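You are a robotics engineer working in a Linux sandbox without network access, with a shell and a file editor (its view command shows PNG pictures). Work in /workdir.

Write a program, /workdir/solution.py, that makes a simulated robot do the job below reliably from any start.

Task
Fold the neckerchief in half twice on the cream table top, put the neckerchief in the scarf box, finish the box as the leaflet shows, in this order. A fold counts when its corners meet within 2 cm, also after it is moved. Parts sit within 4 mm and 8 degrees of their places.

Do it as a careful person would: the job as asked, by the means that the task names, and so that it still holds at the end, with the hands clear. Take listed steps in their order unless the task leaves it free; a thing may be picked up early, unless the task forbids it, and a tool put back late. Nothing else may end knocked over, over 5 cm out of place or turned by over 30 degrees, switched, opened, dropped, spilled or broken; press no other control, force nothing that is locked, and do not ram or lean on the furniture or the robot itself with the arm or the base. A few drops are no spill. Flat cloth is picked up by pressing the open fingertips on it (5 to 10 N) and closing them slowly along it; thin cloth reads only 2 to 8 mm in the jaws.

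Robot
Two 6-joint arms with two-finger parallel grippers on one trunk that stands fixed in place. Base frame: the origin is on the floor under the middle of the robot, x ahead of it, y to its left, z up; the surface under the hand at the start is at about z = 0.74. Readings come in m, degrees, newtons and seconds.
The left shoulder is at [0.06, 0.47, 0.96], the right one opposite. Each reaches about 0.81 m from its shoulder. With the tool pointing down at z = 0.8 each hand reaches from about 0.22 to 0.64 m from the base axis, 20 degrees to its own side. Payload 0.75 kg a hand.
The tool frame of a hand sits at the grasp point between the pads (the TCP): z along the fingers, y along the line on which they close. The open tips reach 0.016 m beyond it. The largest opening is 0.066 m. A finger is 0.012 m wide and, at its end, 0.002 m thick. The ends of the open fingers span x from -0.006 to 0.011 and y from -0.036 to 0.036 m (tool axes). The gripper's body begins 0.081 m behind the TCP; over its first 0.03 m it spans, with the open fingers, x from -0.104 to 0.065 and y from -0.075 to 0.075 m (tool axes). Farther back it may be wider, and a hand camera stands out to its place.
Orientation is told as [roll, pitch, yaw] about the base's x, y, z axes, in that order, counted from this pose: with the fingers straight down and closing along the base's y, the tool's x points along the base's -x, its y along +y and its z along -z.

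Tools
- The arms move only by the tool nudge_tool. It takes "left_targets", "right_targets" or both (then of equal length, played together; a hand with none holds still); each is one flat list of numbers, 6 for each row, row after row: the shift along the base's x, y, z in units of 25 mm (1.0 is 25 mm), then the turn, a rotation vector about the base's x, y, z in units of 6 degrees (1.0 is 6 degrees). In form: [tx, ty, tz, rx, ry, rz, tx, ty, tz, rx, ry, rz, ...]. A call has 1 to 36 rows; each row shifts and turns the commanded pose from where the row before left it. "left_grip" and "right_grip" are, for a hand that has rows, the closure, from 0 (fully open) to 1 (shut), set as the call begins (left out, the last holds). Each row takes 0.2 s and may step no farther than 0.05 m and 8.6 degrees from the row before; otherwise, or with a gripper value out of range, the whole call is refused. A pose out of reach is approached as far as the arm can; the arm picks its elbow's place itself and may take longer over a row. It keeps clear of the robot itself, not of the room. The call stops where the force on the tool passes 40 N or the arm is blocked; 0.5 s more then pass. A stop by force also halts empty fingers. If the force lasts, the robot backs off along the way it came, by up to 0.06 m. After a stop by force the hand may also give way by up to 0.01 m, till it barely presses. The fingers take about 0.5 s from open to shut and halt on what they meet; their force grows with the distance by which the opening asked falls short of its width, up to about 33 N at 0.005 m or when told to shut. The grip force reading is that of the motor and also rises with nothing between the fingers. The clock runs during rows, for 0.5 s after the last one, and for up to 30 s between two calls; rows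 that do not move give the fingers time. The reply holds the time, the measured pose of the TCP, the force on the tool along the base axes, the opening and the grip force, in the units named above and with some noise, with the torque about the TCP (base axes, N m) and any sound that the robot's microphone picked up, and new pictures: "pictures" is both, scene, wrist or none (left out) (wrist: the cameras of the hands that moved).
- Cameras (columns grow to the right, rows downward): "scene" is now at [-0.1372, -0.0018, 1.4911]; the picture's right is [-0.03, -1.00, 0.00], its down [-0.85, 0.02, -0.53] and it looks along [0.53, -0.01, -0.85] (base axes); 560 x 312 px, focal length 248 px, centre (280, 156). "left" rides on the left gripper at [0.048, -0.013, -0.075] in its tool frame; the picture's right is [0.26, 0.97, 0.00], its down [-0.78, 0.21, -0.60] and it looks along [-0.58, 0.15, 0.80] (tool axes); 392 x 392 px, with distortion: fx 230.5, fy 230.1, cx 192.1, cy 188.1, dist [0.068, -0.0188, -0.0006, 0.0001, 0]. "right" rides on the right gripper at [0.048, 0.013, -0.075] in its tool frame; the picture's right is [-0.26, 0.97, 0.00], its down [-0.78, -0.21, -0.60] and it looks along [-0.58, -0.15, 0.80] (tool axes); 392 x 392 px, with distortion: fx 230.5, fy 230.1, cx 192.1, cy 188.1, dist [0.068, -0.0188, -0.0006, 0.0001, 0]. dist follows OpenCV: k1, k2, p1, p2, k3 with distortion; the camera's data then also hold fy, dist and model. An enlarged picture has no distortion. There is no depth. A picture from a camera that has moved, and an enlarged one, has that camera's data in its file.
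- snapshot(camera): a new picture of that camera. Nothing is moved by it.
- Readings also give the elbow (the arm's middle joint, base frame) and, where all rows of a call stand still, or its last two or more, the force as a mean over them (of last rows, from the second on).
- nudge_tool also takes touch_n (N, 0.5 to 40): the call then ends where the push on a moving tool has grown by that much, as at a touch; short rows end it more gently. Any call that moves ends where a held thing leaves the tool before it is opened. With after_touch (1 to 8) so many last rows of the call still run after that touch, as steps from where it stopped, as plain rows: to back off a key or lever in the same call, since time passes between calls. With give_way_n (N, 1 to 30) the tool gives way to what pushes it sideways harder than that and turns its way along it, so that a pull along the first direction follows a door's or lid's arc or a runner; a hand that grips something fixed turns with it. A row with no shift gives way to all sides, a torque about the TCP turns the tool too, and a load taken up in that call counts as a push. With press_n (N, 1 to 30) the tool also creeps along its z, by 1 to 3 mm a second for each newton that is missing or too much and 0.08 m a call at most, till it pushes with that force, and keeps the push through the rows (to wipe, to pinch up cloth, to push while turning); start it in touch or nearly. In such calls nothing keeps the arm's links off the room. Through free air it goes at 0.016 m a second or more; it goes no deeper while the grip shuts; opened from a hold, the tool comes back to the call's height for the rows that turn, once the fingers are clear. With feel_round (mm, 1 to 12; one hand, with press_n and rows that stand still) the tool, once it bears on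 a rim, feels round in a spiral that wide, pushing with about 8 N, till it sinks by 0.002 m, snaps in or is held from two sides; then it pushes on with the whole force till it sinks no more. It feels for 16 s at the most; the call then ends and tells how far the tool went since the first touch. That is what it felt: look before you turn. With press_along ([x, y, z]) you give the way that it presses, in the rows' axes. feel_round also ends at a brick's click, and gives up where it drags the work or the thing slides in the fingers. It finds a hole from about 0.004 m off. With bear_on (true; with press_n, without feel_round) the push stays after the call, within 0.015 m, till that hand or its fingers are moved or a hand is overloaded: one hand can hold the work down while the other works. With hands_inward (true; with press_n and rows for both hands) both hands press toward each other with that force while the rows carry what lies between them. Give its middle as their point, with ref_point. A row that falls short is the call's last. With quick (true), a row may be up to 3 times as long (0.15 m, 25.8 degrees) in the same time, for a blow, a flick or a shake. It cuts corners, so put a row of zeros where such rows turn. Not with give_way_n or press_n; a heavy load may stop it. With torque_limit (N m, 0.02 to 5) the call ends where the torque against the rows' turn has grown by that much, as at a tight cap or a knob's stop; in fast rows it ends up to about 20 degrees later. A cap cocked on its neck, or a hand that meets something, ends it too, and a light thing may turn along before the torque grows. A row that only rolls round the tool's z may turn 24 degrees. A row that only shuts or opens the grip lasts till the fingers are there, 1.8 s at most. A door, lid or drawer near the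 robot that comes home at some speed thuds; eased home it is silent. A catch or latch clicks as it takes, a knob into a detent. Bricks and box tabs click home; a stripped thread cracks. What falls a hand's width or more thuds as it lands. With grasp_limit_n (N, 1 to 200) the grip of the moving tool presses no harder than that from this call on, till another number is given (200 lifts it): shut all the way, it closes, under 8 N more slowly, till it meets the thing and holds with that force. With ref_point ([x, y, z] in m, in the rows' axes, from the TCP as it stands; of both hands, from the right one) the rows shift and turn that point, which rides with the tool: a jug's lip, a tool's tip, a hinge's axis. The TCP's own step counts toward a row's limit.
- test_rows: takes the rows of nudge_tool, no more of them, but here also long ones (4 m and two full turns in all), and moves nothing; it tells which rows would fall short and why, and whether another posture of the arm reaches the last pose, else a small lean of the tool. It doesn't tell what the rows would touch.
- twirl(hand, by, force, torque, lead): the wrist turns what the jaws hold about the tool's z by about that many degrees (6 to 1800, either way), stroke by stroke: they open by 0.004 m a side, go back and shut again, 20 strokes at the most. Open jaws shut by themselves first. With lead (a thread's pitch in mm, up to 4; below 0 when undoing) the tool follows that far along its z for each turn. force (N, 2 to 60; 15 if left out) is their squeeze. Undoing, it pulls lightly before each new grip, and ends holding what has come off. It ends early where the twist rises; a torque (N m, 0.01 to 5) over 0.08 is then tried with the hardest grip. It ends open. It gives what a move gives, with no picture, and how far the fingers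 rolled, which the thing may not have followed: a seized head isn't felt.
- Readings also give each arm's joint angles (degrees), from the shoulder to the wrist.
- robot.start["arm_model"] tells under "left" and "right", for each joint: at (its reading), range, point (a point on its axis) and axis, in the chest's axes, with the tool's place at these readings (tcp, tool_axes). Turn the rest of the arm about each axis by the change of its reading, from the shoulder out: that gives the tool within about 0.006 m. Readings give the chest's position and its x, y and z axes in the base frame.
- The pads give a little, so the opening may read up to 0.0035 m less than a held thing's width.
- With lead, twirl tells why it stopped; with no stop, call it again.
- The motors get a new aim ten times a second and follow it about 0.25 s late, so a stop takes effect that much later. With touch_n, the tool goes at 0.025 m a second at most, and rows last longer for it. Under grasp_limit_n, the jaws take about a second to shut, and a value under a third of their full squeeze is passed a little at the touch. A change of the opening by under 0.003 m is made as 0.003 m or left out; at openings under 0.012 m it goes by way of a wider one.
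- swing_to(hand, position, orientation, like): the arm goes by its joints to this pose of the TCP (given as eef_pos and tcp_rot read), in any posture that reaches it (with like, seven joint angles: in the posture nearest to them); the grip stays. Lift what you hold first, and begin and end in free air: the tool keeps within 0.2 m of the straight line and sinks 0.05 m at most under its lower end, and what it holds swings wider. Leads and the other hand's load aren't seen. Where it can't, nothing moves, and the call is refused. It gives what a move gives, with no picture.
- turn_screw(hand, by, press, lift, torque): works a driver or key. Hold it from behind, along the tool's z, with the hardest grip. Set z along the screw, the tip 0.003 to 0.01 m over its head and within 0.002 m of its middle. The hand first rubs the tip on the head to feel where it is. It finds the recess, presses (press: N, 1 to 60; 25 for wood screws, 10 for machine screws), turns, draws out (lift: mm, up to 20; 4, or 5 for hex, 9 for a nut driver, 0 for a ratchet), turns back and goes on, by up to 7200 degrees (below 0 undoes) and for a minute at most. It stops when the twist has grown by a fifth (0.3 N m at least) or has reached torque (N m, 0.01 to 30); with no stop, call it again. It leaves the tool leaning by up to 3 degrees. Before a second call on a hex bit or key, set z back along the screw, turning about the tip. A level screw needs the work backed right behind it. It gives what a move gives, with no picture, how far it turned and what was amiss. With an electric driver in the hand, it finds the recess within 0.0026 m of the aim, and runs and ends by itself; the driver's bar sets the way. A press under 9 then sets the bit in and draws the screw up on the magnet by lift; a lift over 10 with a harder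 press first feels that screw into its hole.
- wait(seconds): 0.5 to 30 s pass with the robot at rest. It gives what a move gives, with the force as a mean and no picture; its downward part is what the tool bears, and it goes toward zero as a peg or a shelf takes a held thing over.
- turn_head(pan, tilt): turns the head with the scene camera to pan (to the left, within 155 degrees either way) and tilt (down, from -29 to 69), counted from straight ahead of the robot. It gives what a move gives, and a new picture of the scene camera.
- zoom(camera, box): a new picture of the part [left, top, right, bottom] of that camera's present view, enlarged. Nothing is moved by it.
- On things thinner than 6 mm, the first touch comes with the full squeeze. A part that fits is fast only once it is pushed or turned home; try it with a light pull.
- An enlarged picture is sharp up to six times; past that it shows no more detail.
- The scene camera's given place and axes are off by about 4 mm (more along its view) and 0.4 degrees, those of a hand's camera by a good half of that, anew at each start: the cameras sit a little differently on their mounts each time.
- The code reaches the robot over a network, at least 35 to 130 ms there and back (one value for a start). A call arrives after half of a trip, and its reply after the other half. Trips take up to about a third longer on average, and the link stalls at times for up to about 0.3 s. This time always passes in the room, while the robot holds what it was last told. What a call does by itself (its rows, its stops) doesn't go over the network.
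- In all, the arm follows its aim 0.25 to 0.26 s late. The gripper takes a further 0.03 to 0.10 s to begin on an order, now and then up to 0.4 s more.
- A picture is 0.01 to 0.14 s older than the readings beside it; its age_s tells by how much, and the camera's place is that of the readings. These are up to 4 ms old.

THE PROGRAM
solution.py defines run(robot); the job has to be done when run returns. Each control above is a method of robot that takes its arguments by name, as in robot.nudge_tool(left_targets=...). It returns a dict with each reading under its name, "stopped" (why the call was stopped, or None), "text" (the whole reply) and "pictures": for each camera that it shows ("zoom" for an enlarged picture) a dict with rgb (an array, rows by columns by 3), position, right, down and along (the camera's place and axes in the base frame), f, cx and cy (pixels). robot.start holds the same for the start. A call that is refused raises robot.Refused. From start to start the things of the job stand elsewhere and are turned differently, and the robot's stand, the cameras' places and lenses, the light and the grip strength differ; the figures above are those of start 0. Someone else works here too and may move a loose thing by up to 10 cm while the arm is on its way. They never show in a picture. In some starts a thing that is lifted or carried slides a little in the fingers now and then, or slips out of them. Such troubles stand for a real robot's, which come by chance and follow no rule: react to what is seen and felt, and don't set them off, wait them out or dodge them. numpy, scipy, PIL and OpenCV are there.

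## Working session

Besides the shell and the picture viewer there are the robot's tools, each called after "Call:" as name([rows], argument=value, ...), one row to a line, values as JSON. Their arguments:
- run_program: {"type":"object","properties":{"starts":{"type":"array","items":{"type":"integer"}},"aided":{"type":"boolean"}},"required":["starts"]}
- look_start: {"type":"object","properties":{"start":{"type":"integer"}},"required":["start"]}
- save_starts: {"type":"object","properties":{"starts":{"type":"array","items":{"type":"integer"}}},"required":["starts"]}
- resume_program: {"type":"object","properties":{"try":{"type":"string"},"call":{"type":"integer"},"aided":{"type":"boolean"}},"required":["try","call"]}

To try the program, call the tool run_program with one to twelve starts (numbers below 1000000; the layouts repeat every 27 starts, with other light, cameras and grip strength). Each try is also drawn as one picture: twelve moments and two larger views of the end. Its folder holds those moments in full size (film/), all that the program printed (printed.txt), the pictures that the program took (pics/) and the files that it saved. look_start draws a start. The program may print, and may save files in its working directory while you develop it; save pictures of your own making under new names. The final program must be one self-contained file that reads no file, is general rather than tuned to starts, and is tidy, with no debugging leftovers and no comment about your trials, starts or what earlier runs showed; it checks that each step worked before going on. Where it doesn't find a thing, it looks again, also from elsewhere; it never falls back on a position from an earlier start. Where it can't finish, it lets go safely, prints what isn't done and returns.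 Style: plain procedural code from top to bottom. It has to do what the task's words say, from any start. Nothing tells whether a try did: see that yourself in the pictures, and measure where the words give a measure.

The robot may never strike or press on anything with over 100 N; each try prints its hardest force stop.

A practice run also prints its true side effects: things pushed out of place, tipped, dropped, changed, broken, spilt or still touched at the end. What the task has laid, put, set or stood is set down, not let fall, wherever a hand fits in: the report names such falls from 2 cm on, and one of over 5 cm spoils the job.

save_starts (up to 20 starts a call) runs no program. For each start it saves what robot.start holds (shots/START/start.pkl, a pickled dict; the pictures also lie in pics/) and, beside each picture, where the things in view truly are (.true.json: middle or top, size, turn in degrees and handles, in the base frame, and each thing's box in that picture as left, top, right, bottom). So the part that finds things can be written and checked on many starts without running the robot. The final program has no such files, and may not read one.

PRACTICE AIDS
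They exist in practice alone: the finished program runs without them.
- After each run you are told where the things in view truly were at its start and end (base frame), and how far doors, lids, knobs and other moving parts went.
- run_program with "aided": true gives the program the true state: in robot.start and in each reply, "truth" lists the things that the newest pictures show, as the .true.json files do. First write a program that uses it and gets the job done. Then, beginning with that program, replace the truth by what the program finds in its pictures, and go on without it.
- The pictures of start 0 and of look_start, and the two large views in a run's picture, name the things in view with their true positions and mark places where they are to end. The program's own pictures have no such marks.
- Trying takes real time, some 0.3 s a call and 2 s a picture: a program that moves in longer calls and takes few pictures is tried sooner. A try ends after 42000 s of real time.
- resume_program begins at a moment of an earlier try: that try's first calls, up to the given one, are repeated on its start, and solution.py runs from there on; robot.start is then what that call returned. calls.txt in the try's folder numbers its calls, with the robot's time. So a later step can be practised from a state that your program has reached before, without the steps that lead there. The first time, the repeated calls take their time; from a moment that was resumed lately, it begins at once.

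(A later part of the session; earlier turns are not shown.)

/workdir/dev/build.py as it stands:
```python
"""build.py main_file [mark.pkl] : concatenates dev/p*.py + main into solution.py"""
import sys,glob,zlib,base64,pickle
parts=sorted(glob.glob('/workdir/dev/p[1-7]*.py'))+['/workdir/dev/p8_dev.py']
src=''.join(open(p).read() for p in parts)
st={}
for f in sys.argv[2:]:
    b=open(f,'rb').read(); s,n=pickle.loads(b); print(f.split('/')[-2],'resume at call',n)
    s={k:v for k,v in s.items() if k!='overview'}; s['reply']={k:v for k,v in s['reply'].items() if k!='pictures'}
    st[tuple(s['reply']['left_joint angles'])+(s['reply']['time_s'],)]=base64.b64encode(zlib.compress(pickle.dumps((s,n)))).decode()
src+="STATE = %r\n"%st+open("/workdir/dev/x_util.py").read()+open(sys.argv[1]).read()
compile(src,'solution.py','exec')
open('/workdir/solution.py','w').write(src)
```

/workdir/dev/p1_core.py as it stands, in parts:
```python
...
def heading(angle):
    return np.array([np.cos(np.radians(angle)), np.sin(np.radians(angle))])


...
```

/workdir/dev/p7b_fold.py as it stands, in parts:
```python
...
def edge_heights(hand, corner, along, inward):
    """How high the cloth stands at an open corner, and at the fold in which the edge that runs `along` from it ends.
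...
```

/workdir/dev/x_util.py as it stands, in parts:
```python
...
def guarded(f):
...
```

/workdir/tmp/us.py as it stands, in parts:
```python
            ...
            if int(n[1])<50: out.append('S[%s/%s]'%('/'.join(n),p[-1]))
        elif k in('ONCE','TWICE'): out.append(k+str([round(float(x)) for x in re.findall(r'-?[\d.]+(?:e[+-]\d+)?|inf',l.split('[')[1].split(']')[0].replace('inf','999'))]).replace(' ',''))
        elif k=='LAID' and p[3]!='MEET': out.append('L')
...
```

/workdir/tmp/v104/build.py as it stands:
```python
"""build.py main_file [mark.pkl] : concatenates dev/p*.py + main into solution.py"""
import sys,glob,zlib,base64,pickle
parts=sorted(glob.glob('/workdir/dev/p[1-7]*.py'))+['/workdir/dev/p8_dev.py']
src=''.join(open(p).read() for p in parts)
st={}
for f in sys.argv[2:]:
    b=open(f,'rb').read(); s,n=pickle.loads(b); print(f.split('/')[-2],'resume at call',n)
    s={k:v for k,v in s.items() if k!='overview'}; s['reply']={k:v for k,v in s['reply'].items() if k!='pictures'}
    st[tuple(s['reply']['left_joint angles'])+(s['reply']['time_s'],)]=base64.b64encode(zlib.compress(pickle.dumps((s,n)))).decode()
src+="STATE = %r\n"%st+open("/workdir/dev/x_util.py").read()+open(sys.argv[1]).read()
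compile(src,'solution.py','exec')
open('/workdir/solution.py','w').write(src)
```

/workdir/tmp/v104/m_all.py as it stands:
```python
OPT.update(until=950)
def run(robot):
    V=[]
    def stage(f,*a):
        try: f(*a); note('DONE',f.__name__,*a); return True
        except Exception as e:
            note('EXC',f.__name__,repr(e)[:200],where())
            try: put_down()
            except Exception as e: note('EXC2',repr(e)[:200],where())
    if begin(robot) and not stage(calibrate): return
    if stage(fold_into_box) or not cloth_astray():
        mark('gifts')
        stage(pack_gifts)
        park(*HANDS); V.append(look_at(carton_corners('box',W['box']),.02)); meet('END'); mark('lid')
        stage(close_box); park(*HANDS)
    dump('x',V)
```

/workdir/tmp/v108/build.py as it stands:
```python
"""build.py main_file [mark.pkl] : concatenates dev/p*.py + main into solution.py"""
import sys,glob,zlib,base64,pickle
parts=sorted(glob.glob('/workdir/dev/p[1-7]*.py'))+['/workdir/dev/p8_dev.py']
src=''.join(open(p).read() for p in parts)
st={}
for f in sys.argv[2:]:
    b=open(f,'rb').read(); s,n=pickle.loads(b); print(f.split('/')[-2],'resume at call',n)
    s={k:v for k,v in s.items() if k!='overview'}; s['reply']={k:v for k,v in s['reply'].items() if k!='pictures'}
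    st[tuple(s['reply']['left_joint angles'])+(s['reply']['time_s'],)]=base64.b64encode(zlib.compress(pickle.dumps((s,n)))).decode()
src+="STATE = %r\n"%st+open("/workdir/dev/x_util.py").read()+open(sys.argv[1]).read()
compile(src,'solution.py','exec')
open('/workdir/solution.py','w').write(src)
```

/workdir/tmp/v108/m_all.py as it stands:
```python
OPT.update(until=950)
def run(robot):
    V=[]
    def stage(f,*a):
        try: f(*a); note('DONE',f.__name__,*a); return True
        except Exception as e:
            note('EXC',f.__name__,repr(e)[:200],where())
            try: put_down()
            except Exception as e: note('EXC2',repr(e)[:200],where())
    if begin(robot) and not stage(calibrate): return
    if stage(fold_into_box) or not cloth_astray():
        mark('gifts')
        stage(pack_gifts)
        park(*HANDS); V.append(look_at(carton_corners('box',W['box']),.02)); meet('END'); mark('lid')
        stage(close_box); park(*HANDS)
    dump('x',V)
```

```bash
cd /workdir; cat > dev/m_t.py <<'EOF'
def f(V):
    for hand,sg,ys in(('right',1,(.03,.1,.21)),('left',-1,(-.28,-.24,-.12))):
        for y in ys:
            for x,t in((.43,-8),(.47,8),(.5,-8)):
                a=t-5*(hand=='right')
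                try: edge_heights(hand,np.array([x,y]),heading(180+a),heading(-90*sg+a)); print(hand,x,y,t,'ok')
                except Trouble as e: print(hand,x,y,t,e)
run=guarded(f)
EOF
python3 dev/build.py dev/m_t.py runs/117_start0/mark_308_look.pkl; python3 dev/mock.py runs/117_start0/mark_308_look.pkl | tail -50
python3 - <<'EOF'
s=open('/workdir/tmp/us.py').read()
s=s.replace("k in('ONCE','TWICE')","k in('ONCE','TWICE','LOW')")
open('/workdir/tmp/us.py','w').write(s)
EOF
```

```text
117_start0 resume at call 308
MOCK 310 right rows 6 q [  39.   23.  136.  119.   39. -158.] step [ 2.  5.  5. 27.  9. 29.]
right 0.43 0.03 -8 ok
right 0.47 0.03 8 ok
right 0.5 0.03 -8 ok
MOCK 322 right rows 6 q [  49.   27.  125.  123.   32. -153.] step [ 2.  4.  5. 31.  9. 32.]
right 0.43 0.1 -8 ok
right 0.47 0.1 8 ok
right 0.5 0.1 -8 ok
MOCK 334 right rows 6 q [  59.   37.  103.  118.   21. -138.] step [ 1.  2.  7. 37. 10. 37.]
right 0.43 0.21 -8 ok
right 0.47 0.21 8 ok
MOCK 342 right rows 6 q [  51.   42.   92.   97.   24. -121.] step [ 1.  2.  7. 25. 10. 26.]
right 0.5 0.21 -8 ok
left 0.43 -0.28 -8 ok
left 0.47 -0.28 8 ok
left 0.5 -0.28 -8 the left arm cannot reach [ 0.44 -0.09  0.87]
left 0.43 -0.24 -8 ok
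left 0.47 -0.24 8 ok
left 0.5 -0.24 -8 ok
left 0.43 -0.12 -8 ok
left 0.47 -0.12 8 ok
left 0.5 -0.12 -8 ok
ok
```

```bash
cd /workdir && ls && ls dev && wc -l dev/p*.py && cat dev/m_all.py && cat dev/build.py && df -h . | tail -1
```

```text
dev
pics
runs
shots
solution.py
start0
tmp
arm.py
base0.py
build.py
ed.py
m_all.py
m_cal.py
m_g.py
m_look.py
m_t.py
m_u.py
m_x.py
m_y.py
mock.py
off.py
p1_core.py
p2_calib.py
p3_see.py
p4_gifts.py
p5_lid.py
p6_print.py
p7_cloth.py
p7b_fold.py
p7c_job.py
p8_dev.py
vis.py
x_util.py
   468 dev/p1_core.py
   219 dev/p2_calib.py
   171 dev/p3_see.py
   457 dev/p4_gifts.py
   171 dev/p5_lid.py
   199 dev/p6_print.py
   341 dev/p7_cloth.py
   336 dev/p7b_fold.py
   194 dev/p7c_job.py
    83 dev/p8_dev.py
  2639 total
OPT.update(until=1000,steps=30,gifts=700)
def run(robot):
    V=[]
    def stage(f,*a):
        try: f(*a); note('DONE',f.__name__,*a); return True
        except Exception as e:
            note('EXC',f.__name__,repr(e)[:200],where())
            try: put_down()
            except Exception as e: note('EXC2',repr(e)[:200],where())
    if begin(robot) and not stage(calibrate): return
    if stage(fold_into_box) and W['reply']['time_s']<OPT['gifts']:
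        mark('gifts')
        stage(pack_gifts)
        park(*HANDS); V.append(look_at(carton_corners('box',W['box']),.02)); meet('END'); mark('lid')
        stage(close_box); park(*HANDS)
    dump('x',V)
    if 'MOCK' not in globals(): W['robot'].turn_head(pan=0,tilt=-25)
"""build.py main_file [mark.pkl] : concatenates dev/p*.py + main into solution.py"""
import sys,glob,zlib,base64,pickle
parts=sorted(glob.glob('/workdir/dev/p[1-7]*.py'))+['/workdir/dev/p8_dev.py']
src=''.join(open(p).read() for p in parts)
st={}
for f in sys.argv[2:]:
    b=open(f,'rb').read(); s,n=pickle.loads(b); print(f.split('/')[-2],'resume at call',n)
    s={k:v for k,v in s.items() if k!='overview'}; s['reply']={k:v for k,v in s['reply'].items() if k!='pictures'}
    st[tuple(s['reply']['left_joint angles'])+(s['reply']['time_s'],)]=base64.b64encode(zlib.compress(pickle.dumps((s,n)))).decode()
src+="STATE = %r\n"%st+open("/workdir/dev/x_util.py").read()+open(sys.argv[1]).read()
compile(src,'solution.py','exec')
open('/workdir/solution.py','w').write(src)
/dev/vda        252G  6.1G   76G   8% /
```

```bash
cd /workdir && cat dev/p7c_job.py
```

```text
# ---------------------------------------------------------------- the neckerchief, from the heap into the box

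def edge_pair(corners):
    """Pinches (xy, yaw, lean) for both hands at the two ends of one edge, and the way in which the cloth lies from it;
    None if there are none."""
    ways, best = [way for sheet in corners for way in (sheet, flipped(sheet))], (20.0, None)
    for left, right in ((left, right) for left in ways for right in ways if left[0, 1] > right[0, 1]):
        way = unit(right[0] - left[0])
        if 0.3 < dist(left[0], right[0]) < 0.41 and left[2] @ right[2] > 0.5 and min(left[1] @ way, -right[1] @ way) > 0.8:
            spots, total = {}, 4 * (1 + way[1])
            for hand, sheet in zip(HANDS, (left, right)):
                xy = on_sheet(sheet, CORNER_HOLD)
                cost, yaw, lean = pinch_choice(hand, xy, sheet[1], wrap(bearing(sheet[1]) - 90, 180))
                spots[hand], total = (xy, yaw, lean), total + cost
            best = min(best, (total, (spots, left[2])), key=lambda choice: choice[0])
    return best[1]


def spread_by_edge(plan, spots, inward):
    if pinch_pair(plan, spots):
        line = bearing(spots["left"][0] - spots["right"][0])
        yaws = {hand: 180 * round((yaw + 90 - line) / 180) for hand, (_, yaw, _) in spots.items()}
        note("edge pair", 0.33, line, yaws)
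        half = hang_taut(yaws, 0.338)
        if half is not None:
            lay_flat(half, yaws, inward @ heading(line - 90) > 0)


def spread_from_heap(plan, attempt):
    """Each hand turns so that the edge between them runs straight. Which edge that is at the older hold shows in the length:
    a pinch gathers up some of the edge along which it closes."""
    holds = hang_by_two_corners(plan, attempt)
    if holds is None:
        return
    kept, last = holds

    def yaws(sense):
        return {hold["hand"]: hold["twist"] - SIDE[hold["hand"]] * 90 + 45 * way for hold, way in ((kept, sense), (last, last["sense"]))}
    sense, longer = SIDE[kept["hand"]], 0.035 * last["across"]
    half = hang_taut(yaws(sense), 0.35 + longer)
    if half is not None and kept["sense"] * np.sign(0.324 + longer - 2 * half) != sense:
        sense = -sense
        half = hang_taut(yaws(sense), 0.35 + longer)
    note("SENSE", kept["hand"], sense * SIDE[kept["hand"]], last["sense"] * SIDE[last["hand"]], last["across"], yaws(sense))
    if half is not None:
        lay_flat(half, yaws(sense), True)


def cloth_astray():
    """Whether much of the cloth lies on the box or the lid, or away from the middle of the table."""
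    cartons = np.vstack([carton_blocks(name) for name in SHAPES])
    return len(W["cloth"]) > 0 and np.mean([abs(xy[1] - cloth_middle()) > 0.3 or xy[0] > 0.7 or clearance([above(xy, 0.0)], cartons) < 0
                                            for xy in W["cloth"]]) > 0.3


def fetch_cloth(attempt):
    """Pinches the cloth where it lies, clear of the box's walls, and lifts it to the middle of the table."""
    middle, box = np.median(W["cloth"], axis=0), flat_frame(W["box"])
    hand = "right" if middle[1] < cloth_middle() else "left"
    in_box = np.abs(apply(np.linalg.inv(box), np.c_[W["cloth"], np.zeros(len(W["cloth"]))])[:, :2] - [-0.029, 0]).max(1) < 0.085
    for k in np.argsort(np.linalg.norm(W["cloth"] - middle, axis=1))[attempt % 3:]:
        xy, way = W["cloth"][k], W["box"][2] + 45 * (attempt % 4 // 2) + 90 * (attempt % 2)
        cost, yaw, lean = (0, wrap(way, 180), 0) if in_box[k] and hand == "right" else pinch_choice(hand, xy, heading(way))
        if cost < 3:
            hover({hand: (xy, yaw, lean)})
            if pinch({hand: (xy, yaw, lean)}, 0.008):
                haul({hand: [(*xy, 0.25, yaw), (*(xy + unit(shoulder(hand)[:2] - xy) * 0.05), 0.42, yaw),
                             (0.36, cloth_middle() + SIDE[hand] * 0.1, 0.4, outward(hand, (0.36, 0)))]})
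            return


def fold_point(plan, sheets, i):
    """Where the i-th line of nodes goes round the fold, and how much longer the print makes the half under it."""
    j = max(j for k, j in sheets if k == i and j < 3)
    inner = on_sheet(sheets[i, j], NODES[[i, j]])
    rest = cloth_ends(plan, inner, sheets[i, j][2])
    point = inner + unit(sheets[i, j][2]) * rest
    return point, CLOTH - NODES[j] - rest - dist(point, on_sheet(sheets[i, 0], (NODES[i], 0)))


def lower_stripe_shows(plan, corner, u, v):
    """Whether white shows outside the upper layer's stripe at a corner, which is then short or tucked in."""
    uv, inner = patch((-0.015, 0.024), (-0.015, 0.024)), cv2.erode(cloth_outline(plan)[1], np.ones((5, 5)))
    return plan_sample(plan, plan["ink"] * inner, corner + uv[uv.min(1) < 0.008] @ [u, v]).max() > 0.55


def read_fold(plan, edges):
    """Of a cloth that is well folded once: the middles of its open edge and of its fold, and the way from the fold to
    that edge. Otherwise None."""
    needed = (0, 0), (3, 0), (6, 0), (3, 1)
    edge = next((edge for edge in edges if all(node in edge for node in needed) and edge[3, 0][2][0] < -0.9), None)
    if edge is None or not 0.45 < share_covered(plan) < 0.58:
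        return None
    ends = [(i, on_sheet(edge[i, 0], (u, 0)), way * edge[i, 0][1], edge[i, 0][2]) for i, u, way in ((0, 0, 1), (6, CLOTH, -1))]
    for i, corner, u, v in ends:
        step, shear, longer = overhang(plan, corner, -v, u), overhang(plan, corner, -u, v), fold_point(plan, edge, i)[1]
        note("ONCE", np.array([step, shear, longer, lower_stripe_shows(plan, corner, u, v) / 1000]) * 1000)
        if lower_stripe_shows(plan, corner, u, v) or not (-0.008 < step < 0.013 and shear < 0.01 and -0.005 < longer < 0.026):
            return None
    _, corner, u, v = min(ends, key=lambda end: end[1][1])
    if edge_heights("left", corner, v, u)[0] > 0.013:       # this corner will lie hidden at the bottom
        return None
    sheet = edge_middle(plan, edge)
    return on_sheet(sheet, (CLOTH / 2, 0)), fold_point(plan, edge, 3)[0], heading(bearing(sheet[1] * np.sign(sheet[1][1])) - 90)


def read_square(plan, sheets):
    """Of a cloth that is well folded twice: its sheets, told so that v runs toward the last fold. Otherwise None.

    The lowest corner is hidden. It is short of the others if the first fold stands up as a loop, which narrows the square.
    """
    if not all(node in sheets for node in ((0, 0), (0, 1), (1, 0), (1, 1))) or not 0.21 < share_covered(plan) < 0.31:
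        return None
    turned = {(j, i): flipped(sheet) for (i, j), sheet in sheets.items()}
    sheets, turned = sorted((sheets, turned), key=lambda told: -np.linalg.det(told[1, 1][1:]))
    corner, u, v = sheets[0, 0]
    juts = overhang(plan, corner, -u, v), overhang(plan, corner, -v, u)
    longer = fold_point(plan, sheets, 1)[1], fold_point(plan, turned, 1)[1]
    note("TWICE", np.array([*juts, *longer]) * 1000, share_covered(plan))
    if not (corners_meet(juts) and -0.015 < longer[0] < 0.022 and -0.014 < longer[1] < 0.02):
        if abs(wrap(bearing(-v) - 85)) < 15: edge_heights("right", corner, u, v)  # DEV
        return None
    curl, loop = edge_heights("right", corner, u, v)
    return sheets if corners_meet(juts, curl) and curl < 0.014 and loop < 0.022 else None


def box_square(plan, sheets, attempt):
    """Takes the square next to its closed corner, which stands a little off the table, and draws it into the box."""
    sheet = sheets.get((2, 2), sheets[1, 1])
    inner = on_sheet(sheet, (CLOTH / 2 - (0.031, 0.019, 0.049)[attempt % 3], 0.15))
    target = inner + unit(sheet[2]) * (cloth_ends(plan, inner, sheet[2]) - 0.014)
    box = locate_carton("box")[0]
    W["box"] = W["box"] if box is None else box
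    if scoop(target, bearing(-sheet[2]) - 15):
        draw_into_box(bearing(on_sheet(sheet, (CLOTH / 4, CLOTH / 4)) - target))


def cloth_boxed():
    """Whether the cloth lies folded in its compartment."""
    inside = [clearance([above(xy, 0.0)], carton_blocks("box")) < 0 for xy in W["cloth"]]
    square = square_in_box() if np.sum(inside) > 0.6 * len(inside) else None
    if square is None:
        return False
    meet("BOXED")
    shift, turned = square
    return CLOTH / 4 * abs(heading(turned)).sum() + abs(shift @ flat_frame(W["box"])[:2, :2]).max() < COMPARTMENT_HALF + 0.035


def next_step(attempt, done):
    """Looks at the cloth and gives what comes next for it: a function and its arguments. `done` lists the earlier steps."""
    def fresh(step, times=2):
        return done[-times:] != [step] * times
    if cloth_astray():
        return fetch_cloth, attempt
    plan = see_cloth()
    corners = [sheet for sheet, _ in find_corners(plan, 0.4)]
    edges = by_edges(flat_part(plan, corners))
    note("NODES", len(corners), len(edges[0]))
    true_state(plan)  # DEV
    square = read_square(plan, edges[0]) if fresh(box_square, 4) else None
    if square is not None:
        return box_square, plan, square, done.count(box_square)
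    fold = read_fold(plan, edges) if fresh(second_fold) else None
    if fold is not None:
        return second_fold, plan, *fold
    spots = middle_spots(plan, edges) if fresh(first_fold) and len(edges[0]) >= 35 else None
    if spots is not None:
        return first_fold, plan, spots
    pair = edge_pair(corners) if fresh(spread_by_edge) and share_covered(plan) > 0.62 else None
    if pair is not None:
        return spread_by_edge, plan, *pair
    return spread_from_heap, plan, [step is spread_from_heap for step in [None, *done][::-1]].index(False)


def fold_into_box():
    done = []
    for attempt in range(40):
        try:
            clear_the_table()
            mark("look")
            if cloth_boxed():
                return
            step, *arguments = next_step(attempt, done)
            if W["reply"]["time_s"] > OPT["until"] or len(done) >= OPT["steps"]: break  # DEV
            done.append(step)
            note("STEP", step.__name__)
            step(*arguments)
        except (Trouble, W["robot"].Refused) as trouble:
            note("TROUBLE", trouble, where())
            unload()
        put_down()
    raise Trouble("the neckerchief is not folded and in the box")
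```

```bash
cd /workdir && cat dev/p7b_fold.py
```

```text
# ---------------------------------------------------------------- folding

MIDDLE_HOLD = np.array([CLOTH / 2, 0.014])
MIDDLE_PATCHES = [patch((CLOTH / 2 - half, CLOTH / 2 + half), (0.006, depth)) for half, depth in ((0.06, 0.15), (0.09, 0.18), (0.045, 0.21))]


def ahead():
    """How much farther off than usual the table begins."""
    return max(W["near"] - 0.222, 0.0)


def edge_middle(plan, edge):
    """The sheet at the middle of an edge, set along it by the dots and by the stripe's length from the corners."""
    sheet, stripe = edge[3, 0], 0.0172
    middle = on_sheet(sheet, (CLOTH / 2, stripe))
    fits = [fit_print(plan, sheet, uv) for uv in MIDDLE_PATCHES]
    shifts = [0.0] + [(on_sheet(fit, (CLOTH / 2, stripe)) - middle) @ sheet[1] for fit, miss in fits if miss < 0.15]
    for first, way in ((0, 1), (6, -1)):
        if all((i, 0) in edge for i in range(first, 3, way)):
            points = [on_sheet(edge[i, 0], (NODES[i] - way * (NODES[0] - stripe) * (i == first), stripe)) for i in range(first, 3 + way, way)]
            shifts.append(way * (CLOTH / 2 - stripe - sum(map(dist, points, points[1:]))))
    note("middle", np.array(shifts) * 1000)
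    return np.vstack([sheet[0] + np.median(shifts) * sheet[1], sheet[1:]])


def pinch_pair(plan, spots):
    """Both hands pinch their spots (xy, yaw, lean), after a close look."""
    hover(spots)
    seen = {hand: close_look(hand, plan, spot[0]) for hand, spot in spots.items()}
    return all(xy is not None for xy in seen.values()) and pinch({hand: (seen[hand], *spots[hand][1:]) for hand in spots})


def middle_spots(plan, edges):
    """Pinches (xy, yaw, lean) for both hands at the middles of two opposite edges; None if there are none."""
    choices = []
    for pair in zip(edges, edges[2:] + edges[:2]):
        if all((3, 0) in edge for edge in pair) and pair[0][3, 0][2] @ heading(-90) > 0.6:
            sheets = {hand: edge_middle(plan, edge) for hand, edge in zip(HANDS, pair)}
            spots, total = {}, 0
            for hand, sheet in sheets.items():
                xy = on_sheet(sheet, MIDDLE_HOLD)
                cost, yaw, lean = pinch_choice(hand, xy, sheet[1], bearing(sheet[2]))
                spots[hand], total = (xy, yaw, lean), total + cost
            choices.append((total, spots))
    cost, spots = min(choices, key=lambda choice: choice[0], default=(np.inf, None))
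    return spots if cost < 4 else None


def bar_poses(grips, x, y, height, line, rolls, toes=(0, 0)):
    """The hands' poses at the ends of a fold that runs from the right hand to the left one in the direction `line`.

    grips: each hand's distance from the fold's middle and its yaw from `line`.
    rolls: the hands' turns about the fold; toes: their leans toward its middle.
    """
    poses = {}
    for hand, roll, toe in zip(HANDS, np.broadcast_to(rolls, 2), toes):
        half, yaw = grips[hand]
        point = above(np.array([x, y]) + SIDE[hand] * half * heading(line), height)
        R = turn(np.append(-np.radians(roll) * heading(line), 0)) @ tool_pose(point, line + yaw, -SIDE[hand] * toe, line)[:3, :3]
        poses[hand] = frame(point - TIP * R[:, 2], R)
    return poses


def fold_pose(xy, height, line, roll, toe):
    """The right hand's pose on a fold that it holds alone."""
    return bar_poses(dict.fromkeys(HANDS, (0.0, 180)), *xy, height, line, roll, (0, toe))["right"]


def carry_bar(grips, path, step=0.03, **options):
    """Takes the fold through (x, y, height, line, rolls, toes); tells whether it has got there and is still held."""
    poses = [bar_poses(grips, *point) for point in path]
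    glide({hand: [both[hand] for both in poses] for hand in HANDS}, step, **options)
    note("bar", [((pose(hand) - poses[-1][hand])[:3, 3] * 1000).round() for hand in HANDS], [opening(hand) for hand in HANDS])
    return holds_cloth(*HANDS) and all(gap(pose(hand), poses[-1][hand])[0] < 0.04 for hand in HANDS)


def lay_bar(grips, path, tag):
    """Lets the cloth hang still at the path's first point, then lays it down briskly, so that its hems do not tuck under."""
    if not carry_bar(grips, path[:1], rest=8):
        return False
    oc("hang" + tag)
    mark("hang" + tag)
    return carry_bar(grips, path[1:], 0.145, swivel=22.0, quick=True, rest=1)


def leave_fold(*hands):
    still(hands, 3, dict.fromkeys(hands, 0.02))
    glide({hand: [shifted(pose(hand), -0.03 * pose(hand)[:3, 2]), shifted(pose(hand), -0.05 * pose(hand)[:3, 2] + 0.04 * UP)]
           for hand in hands}, step=0.012)


FIRST_LAY = [(0.59, 0.185, 95), (0.51, 0.165, 100), (0.435, 0.13, 95), (0.393, 0.09, 78), (0.373, 0.055, 60), (0.361, 0.03, 46),
             (0.355, 0.016, 36)]


def first_fold(plan, spots):
    """Lifts the cloth by the middles of two edges, so that it hangs double, and lays it down toward the robot."""
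    if not pinch_pair(plan, spots):
        return False
    left, right = (spots[hand][0] for hand in HANDS)
    middle, line = (left + right) / 2, wrap(bearing(left - right) - 90) + 90
    grips = {hand: (0.182, 180 * round((yaw - line) / 180)) for hand, (_, yaw, _) in spots.items()}
    low, high = free_lane(0.23)
    out, y = ahead(), max(np.clip(high, -0.075, -0.045), low - 0.025)
    lay = [(x + out, y, height, 90, roll, (-5, -5)) for x, height, roll in FIRST_LAY]
    if not carry_bar(grips, [(*middle, 0.12, line, 0), (*middle, 0.24, line, 10), (0.48 + out, y, 0.25, 90, 24), (0.55 + out, y, 0.24, 90, 70), lay[0]]):
        return False
    if not lay_bar(grips, lay, "A"):
        return False
    carry_bar(grips, [(0.32 + out, y, 0.014, 90, 18), (0.262 + out, y, 0.014, 90, 0)], 0.015)
    meet("laidA")
    leave_fold(*HANDS)
    return True


def cloth_ends(plan, start, way):
    """How far the cloth goes on from a point in this way."""
    steps = np.arange(0, 0.25, 0.001)
    inside = plan_sample(plan, cloth_outline(plan)[1], start + steps[:, None] * unit(way))
    return float(steps[np.argmax(np.r_[inside[:-1], 0] < 0.5)])


def lower_edge(xy, way):
    """How far from xy the cloth ends in this way, between the right hand's fingers."""
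    plan, steps = cloth_plan(hand_view("right"), xy - 0.06, xy + 0.06, cell=0.001), np.arange(-0.02, 0.03, 0.0005)
    points = xy + steps[:, None, None] * way + np.linspace(-0.018, 0.018, 37)[:, None] * [-way[1], way[0]]
    return float(steps[plan_sample(plan, plan["red"], points).mean(1) > 0.5].max(initial=steps[0]))


def pinch_step(plan, rim, out):
    """The right hand pinches both layers at their open edge. On two free layers it would take only the upper one.

    So the leaning tips stand on the strip by which the lower layer juts out, and its ridge lifts the upper one into the pads.
    """
    yaw, aim = bearing(out), 0.008
    lean = next((lean for lean in (30, 34, 38) if reaches("right", tool_pose(above(rim + out * 0.02, 0.0), yaw, lean))), 42)
    hover({"right": (rim, yaw, lean)})
    xy = close_look("right", plan, rim)
    if xy is None:
        return False
    for _ in range(3):
        press_on({"right": (xy + aim * out, yaw, lean)}, 0.005)
        tip, seen = apply(pose("right"), [0.0095, 0, TIP])[:2], close_look("right", plan, rim, 0.05)
        xy = xy if seen is None else xy + out * ((seen - xy) @ out)
        beyond, room = (tip - xy) @ out, lower_edge(tip, out)
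        dump("step", (hand_view("right"), xy, out))
        note("step", (beyond + room) * 1000, np.array([beyond, room]) * 1000)
        if room > -0.0007 and -0.003 < beyond < 0.006:
            gather(["right"])
            dump("drawn", see_cloth()["view"]); meet("drawn")  # DEV
            return holds_cloth("right")
        aim += np.clip(min(0.001 - beyond, room - 0.0015), -0.005, 0.005)
    return False


SECOND_LAY = [(0.605, 0.212, 76), (0.49, 0.172, 70), (0.39, 0.077, 52), (0.34, 0.032, 38), (0.32, 0.018, 30)]
TRAIL = 0.14                                # the square swings round behind a hand like a trailer of this length


def second_fold(plan, rim, spine, out):
    """Lifts the doubled cloth by the middles of its open edge and of its fold, and lays it down again."""
    if not pinch_step(plan, rim, out):
        return False
    yaw, aside = bearing(out), 41 + 250 * rim[1]
    glide({"right": [fold_pose(tips("right")[:2], 0.016, yaw + 180, aside, 8)]}, step=0.01, rest=1)
    xy = spine + out * ((tips("right")[:2] - spine) @ out - (CLOTH / 2 - 0.019))
    lean = next((lean for lean in (0, 4) if reaches("left", tool_pose(above(xy, 0.0), yaw, lean))), 8)
    hover({"left": (xy, yaw, lean)}, 0.1)
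    dump("close_left", (hand_view("left"), plan["view"], xy))
    press_on({"left": (xy, yaw, lean)}, 0.002)
    length = dist(tips("left")[:2], tips("right")[:2])
    gather(["left"])
    note("length", length)
    mark("heldB")
    grips = dict.fromkeys(HANDS, (length / 2, 180))
    if holds_cloth(*HANDS) and turn_bar(grips, aside) and lay_bar(grips, second_lay(), "B"):
        meet("laidB")
        mark("laidB")
        leave_square()


def second_lay():
    y = min(max(free_lane(0.305)[0], 0.0), free_lane(0.135)[1])
    return [(x + ahead(), y, height, 93, roll, (12, 12)) for x, height, roll in SECOND_LAY]


def turn_bar(grips, aside):
    """Lifts a fold that runs away from the robot and turns it crosswise. The right wrist can follow only if it is bent over."""
    middle = (tips("left") + tips("right"))[:2] / 2
    lift(HANDS, 0.04)
    if not carry_bar(grips, [(*(middle + [0.005, 0.01]), 0.13, 180, (-5, aside + 10), (4, 8)),
                             (*(middle + [0.02, 0.025]), 0.22, 170, (0, aside + 15), (5, 10)), (0.42, 0.0, 0.24, 140, (40, 60), (14, 10))]):
        return False
    cross_wrist("right", -16)
    x, y, _, *grip = second_lay()[0]
    return carry_bar(grips, [(0.48, y / 2, 0.245, 100, 68, (14, 8)), (x, y, 0.235, *grip)])


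def leave_square():
    """Lets go of the square. The left hand first draws it round by its closed corner, till the last fold faces the box."""
    leave_fold("right")
    park("right")
    meet("right off")
    xy, trailing, path = tips("left")[:2], -42.0, []
    twist = yaw_of("left") - trailing
    glide({"left": [tool_pose(above(xy, 0.02), trailing + twist)]}, swivel=3.5)
    while trailing < 53:
        xy = xy - 0.012 * heading(trailing + 78)
        trailing += np.degrees(0.012 / TRAIL)
        path.append((*xy, 0.02, trailing + twist))
    haul({"left": path})
    leave_fold("left")


SCOOP_SPAN = 0.036


def scoop_pose(xy, way, lean):
    """The pose in which the lower fingertip stands on the table at xy and points this way."""
    T = tool_pose(above(xy, 0.0), way - 90, lean, way)
    return shifted(T, (SCOOP_SPAN / 2 + 0.002) * T[:3, 1] * np.sign(T[2, 1]) + 0.002 * UP)


def scoop(target, inward):
    """The right hand slides one finger under the cloth as far as `target`, about in the direction `inward`, and shuts."""
    blocks = blocks_but("cloth")
    for lean, way in ((lean, inward + by) for lean in (45, 40, 35, 30) for by in (0, -10, 10, -20, 20, -30, 30)):
        over = tool_pose(above(target - 0.02 * heading(way), 0.1), way - 90, 20, way)
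        start, end = scoop_pose(target - 0.044 * heading(way), way, lean), scoop_pose(target, way, lean)
        if (way - outward("right", target) > 22 and clearance(gripper_points(start, SCOOP_SPAN), blocks) > 0.011
                and reaches("right", over) and reaches("right", over, shifted(start, UP * 0.06), start, end, margin=-0.1)):
            break
    else:
        raise Trouble("the folded neckerchief cannot be reached")
    swing({"right": over}, grips={"right": SCOOP_SPAN})
    come_down({"right": start}, SCOOP_SPAN)
    still(["right"], 6, press_n=3, press_along=[0, 0, -1])
    note("scoop", target, inward, way, lean, (pose("right") - start)[:3, 3] * 1000)
    peek("scoop", ["right"])
    step = np.r_[(end - pose("right"))[:2, 3] / 16, 0, 0, 0, 0]
    nudge({"right": [step] * 16 + [np.zeros(6)] * 2}, press_n=3, press_along=[0, 0, -1])
    note("slid", (pose("right") - end)[:3, 3] * 1000)
    peek("slid", ["right"])
    still(["right"], 10, {"right": 0}, press_n=3, press_along=[0, 0, -1], grasp_limit_n=8)
    note("scooped", opening("right"))
    lift(["right"], 0.02)
    note("raised", opening("right"))
    return holds_cloth("right")


BOX_WAY = [(0.04, 0.1), (0.04, -0.045), (-0.088, -0.072)]       # this and the next are in the box's frame
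COMPARTMENT, COMPARTMENT_HALF, BOX_FLOOR = np.array([-0.029, 0.0]), 0.123, 0.004


def overhang(plan, corner, way, across):
    """How far lower layers jut out in this way at a corner of the upper one."""
    outline = plan["low"] + cloth_outline(plan)[0] * plan["cell"] - corner
    outline = outline[(abs(outline @ unit(across)) < 0.03) & (outline @ unit(way) > -0.03)]
    return float(np.percentile(outline @ unit(way), 90)) if len(outline) else np.inf


def edge_heights(hand, corner, along, inward):
    """How high the cloth stands at an open corner, and at the fold in which the edge that runs `along` from it ends.

    The hand's camera looks across the cloth from low down, so that it has that edge against the table.
    """
    way, xy = bearing(-inward) - 7 * SIDE[hand], corner + 0.09 * unit(along) + 0.17 * unit(inward)
    swing({hand: tool_pose(above(xy, 0.12), way, 30)}, grips={hand: JAWS})
    glide({hand: [tool_pose(above(xy, 0.072), way, 55)]}, rest=2, pictures="wrist")
    view, steps, heights = hand_view(hand), np.arange(-0.01, 0.21, 0.002), np.arange(0, 0.06, 0.0005)
    points = np.array([above(corner + step * unit(along), -0.01) for step in steps])[:, None] + heights[:, None] * UP
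    tops = (heights * (sample(cloth_red(view).astype(np.float32), project(view, points)) > 0.5)).max(1)
    base = np.percentile(tops[(steps > 0.04) & (steps < 0.12)], 25)
    dump("low", (view, corner, along, inward))
    note("LOW", np.array([tops[steps < 0.025].max() - base, tops[steps > 0.12].max() - base, base - 0.01]) * 1000)
    park(hand)
    return tops[steps < 0.025].max() - base, tops[steps > 0.12].max() - base


def corners_meet(juts, curl=0.0):
    """Whether the corners are close enough, when lower layers jut out so far and the upper corner stands so high."""
    return np.linalg.norm(np.r_[np.maximum(np.add(juts, 0.005), 0), 0.7 * curl]) < 0.0165


def share_covered(plan):
    return cloth_outline(plan)[1].sum() * (plan["cell"] / CLOTH) ** 2


def square_in_box():
    """Of a cloth that lies well folded at the box: the shift that would centre it, and its turn from the walls. Otherwise None."""
    view = look_at(carton_corners("box", W["box"]), 0.02)
    plan = cloth_plan(view, W["box"][:2] - [0.2, 0.2], W["box"][:2] + [0.16, 0.22], BOX_FLOOR + 0.003)
    dump("boxed", view)
    sheets = flat_part(plan, [sheet for sheet, _ in find_corners(plan, 0.5)])
    if (0, 0) not in sheets or len(sheets) < 3 or share_covered(plan) > 0.32:
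        return None
    corner, u, v = sheets[0, 0]
    juts = overhang(plan, corner, -u, v), overhang(plan, corner, -v, u)
    sheet = sheets.get((1, 1), sheets[0, 0])
    shift = apply(flat_frame(W["box"]), [*COMPARTMENT, 0])[:2] - on_sheet(sheet, (CLOTH / 4, CLOTH / 4))
    turned = wrap(bearing(sheet[1] + sheet[2]) - 45 - W["box"][2], 90)
    note("IN BOX", np.array(juts) * 1000, len(sheets), share_covered(plan), shift * 1000, turned)
    return (shift, turned) if corners_meet(juts) else None


def draw_into_box(trailing):
    """The right hand draws the square, whose middle lies in the direction `trailing` from it, over the box's wall.

    It never pushes the cloth, and the last stretch, across the compartment, turns the square in line with the walls.
    """
    box, xy = flat_frame(W["box"]), tips("right")[:2]
    twist, path = yaw_of("right") - trailing, []
    goals = apply(box, np.c_[BOX_WAY, np.zeros(len(BOX_WAY))])[:, :2]
    for goal in goals:
        while dist(xy, goal) > 0.008 and len(path) < 120:
            turned = np.clip(wrap(bearing(xy - goal) - trailing), -75, 75)
            xy = xy - 0.01 * heading(trailing + turned)
            trailing += np.degrees(0.01 / TRAIL * np.sin(np.radians(turned)))
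            to_wall = apply(np.linalg.inv(box), [*xy, 0])[1] - SHAPES["box"][0][1]
            height = min(np.interp(to_wall, (0.03, 0.13), (0.075, 0.03)), np.interp(dist(xy, goals[-1]), (0, 0.15), (0.028, 0.075)))
            yaw = np.clip(trailing + twist, *outward("right", xy) + np.array([-155, 155]))
            path.append((*xy, height, yaw))
    path = leaning_poses("right", path[1::2] + path[-1:])
    note("draw", len(path), trailing)
    for part in (path[:1], path[1:]):
        glide({"right": part}, step=0.021, rest=1)
        if not holds_cloth("right") or gap(pose("right"), part[-1])[0] > 0.03:
            return
    square = square_in_box()
    shift = 0.01 * unit(goals[-1] - goals[-2]) if square is None else square[0]
    xy = np.clip(apply(np.linalg.inv(box), [*(tips("right")[:2] + shift), 0])[:2], (-0.115, -0.098), (0.0, 0.0))
    glide({"right": [tool_pose(above(apply(box, [*xy, 0]), 0.022), yaw)]}, step=0.01, rest=1)
    still(["right"], 3, {"right": 0.02})
    lift(["right"], 0.08)
```

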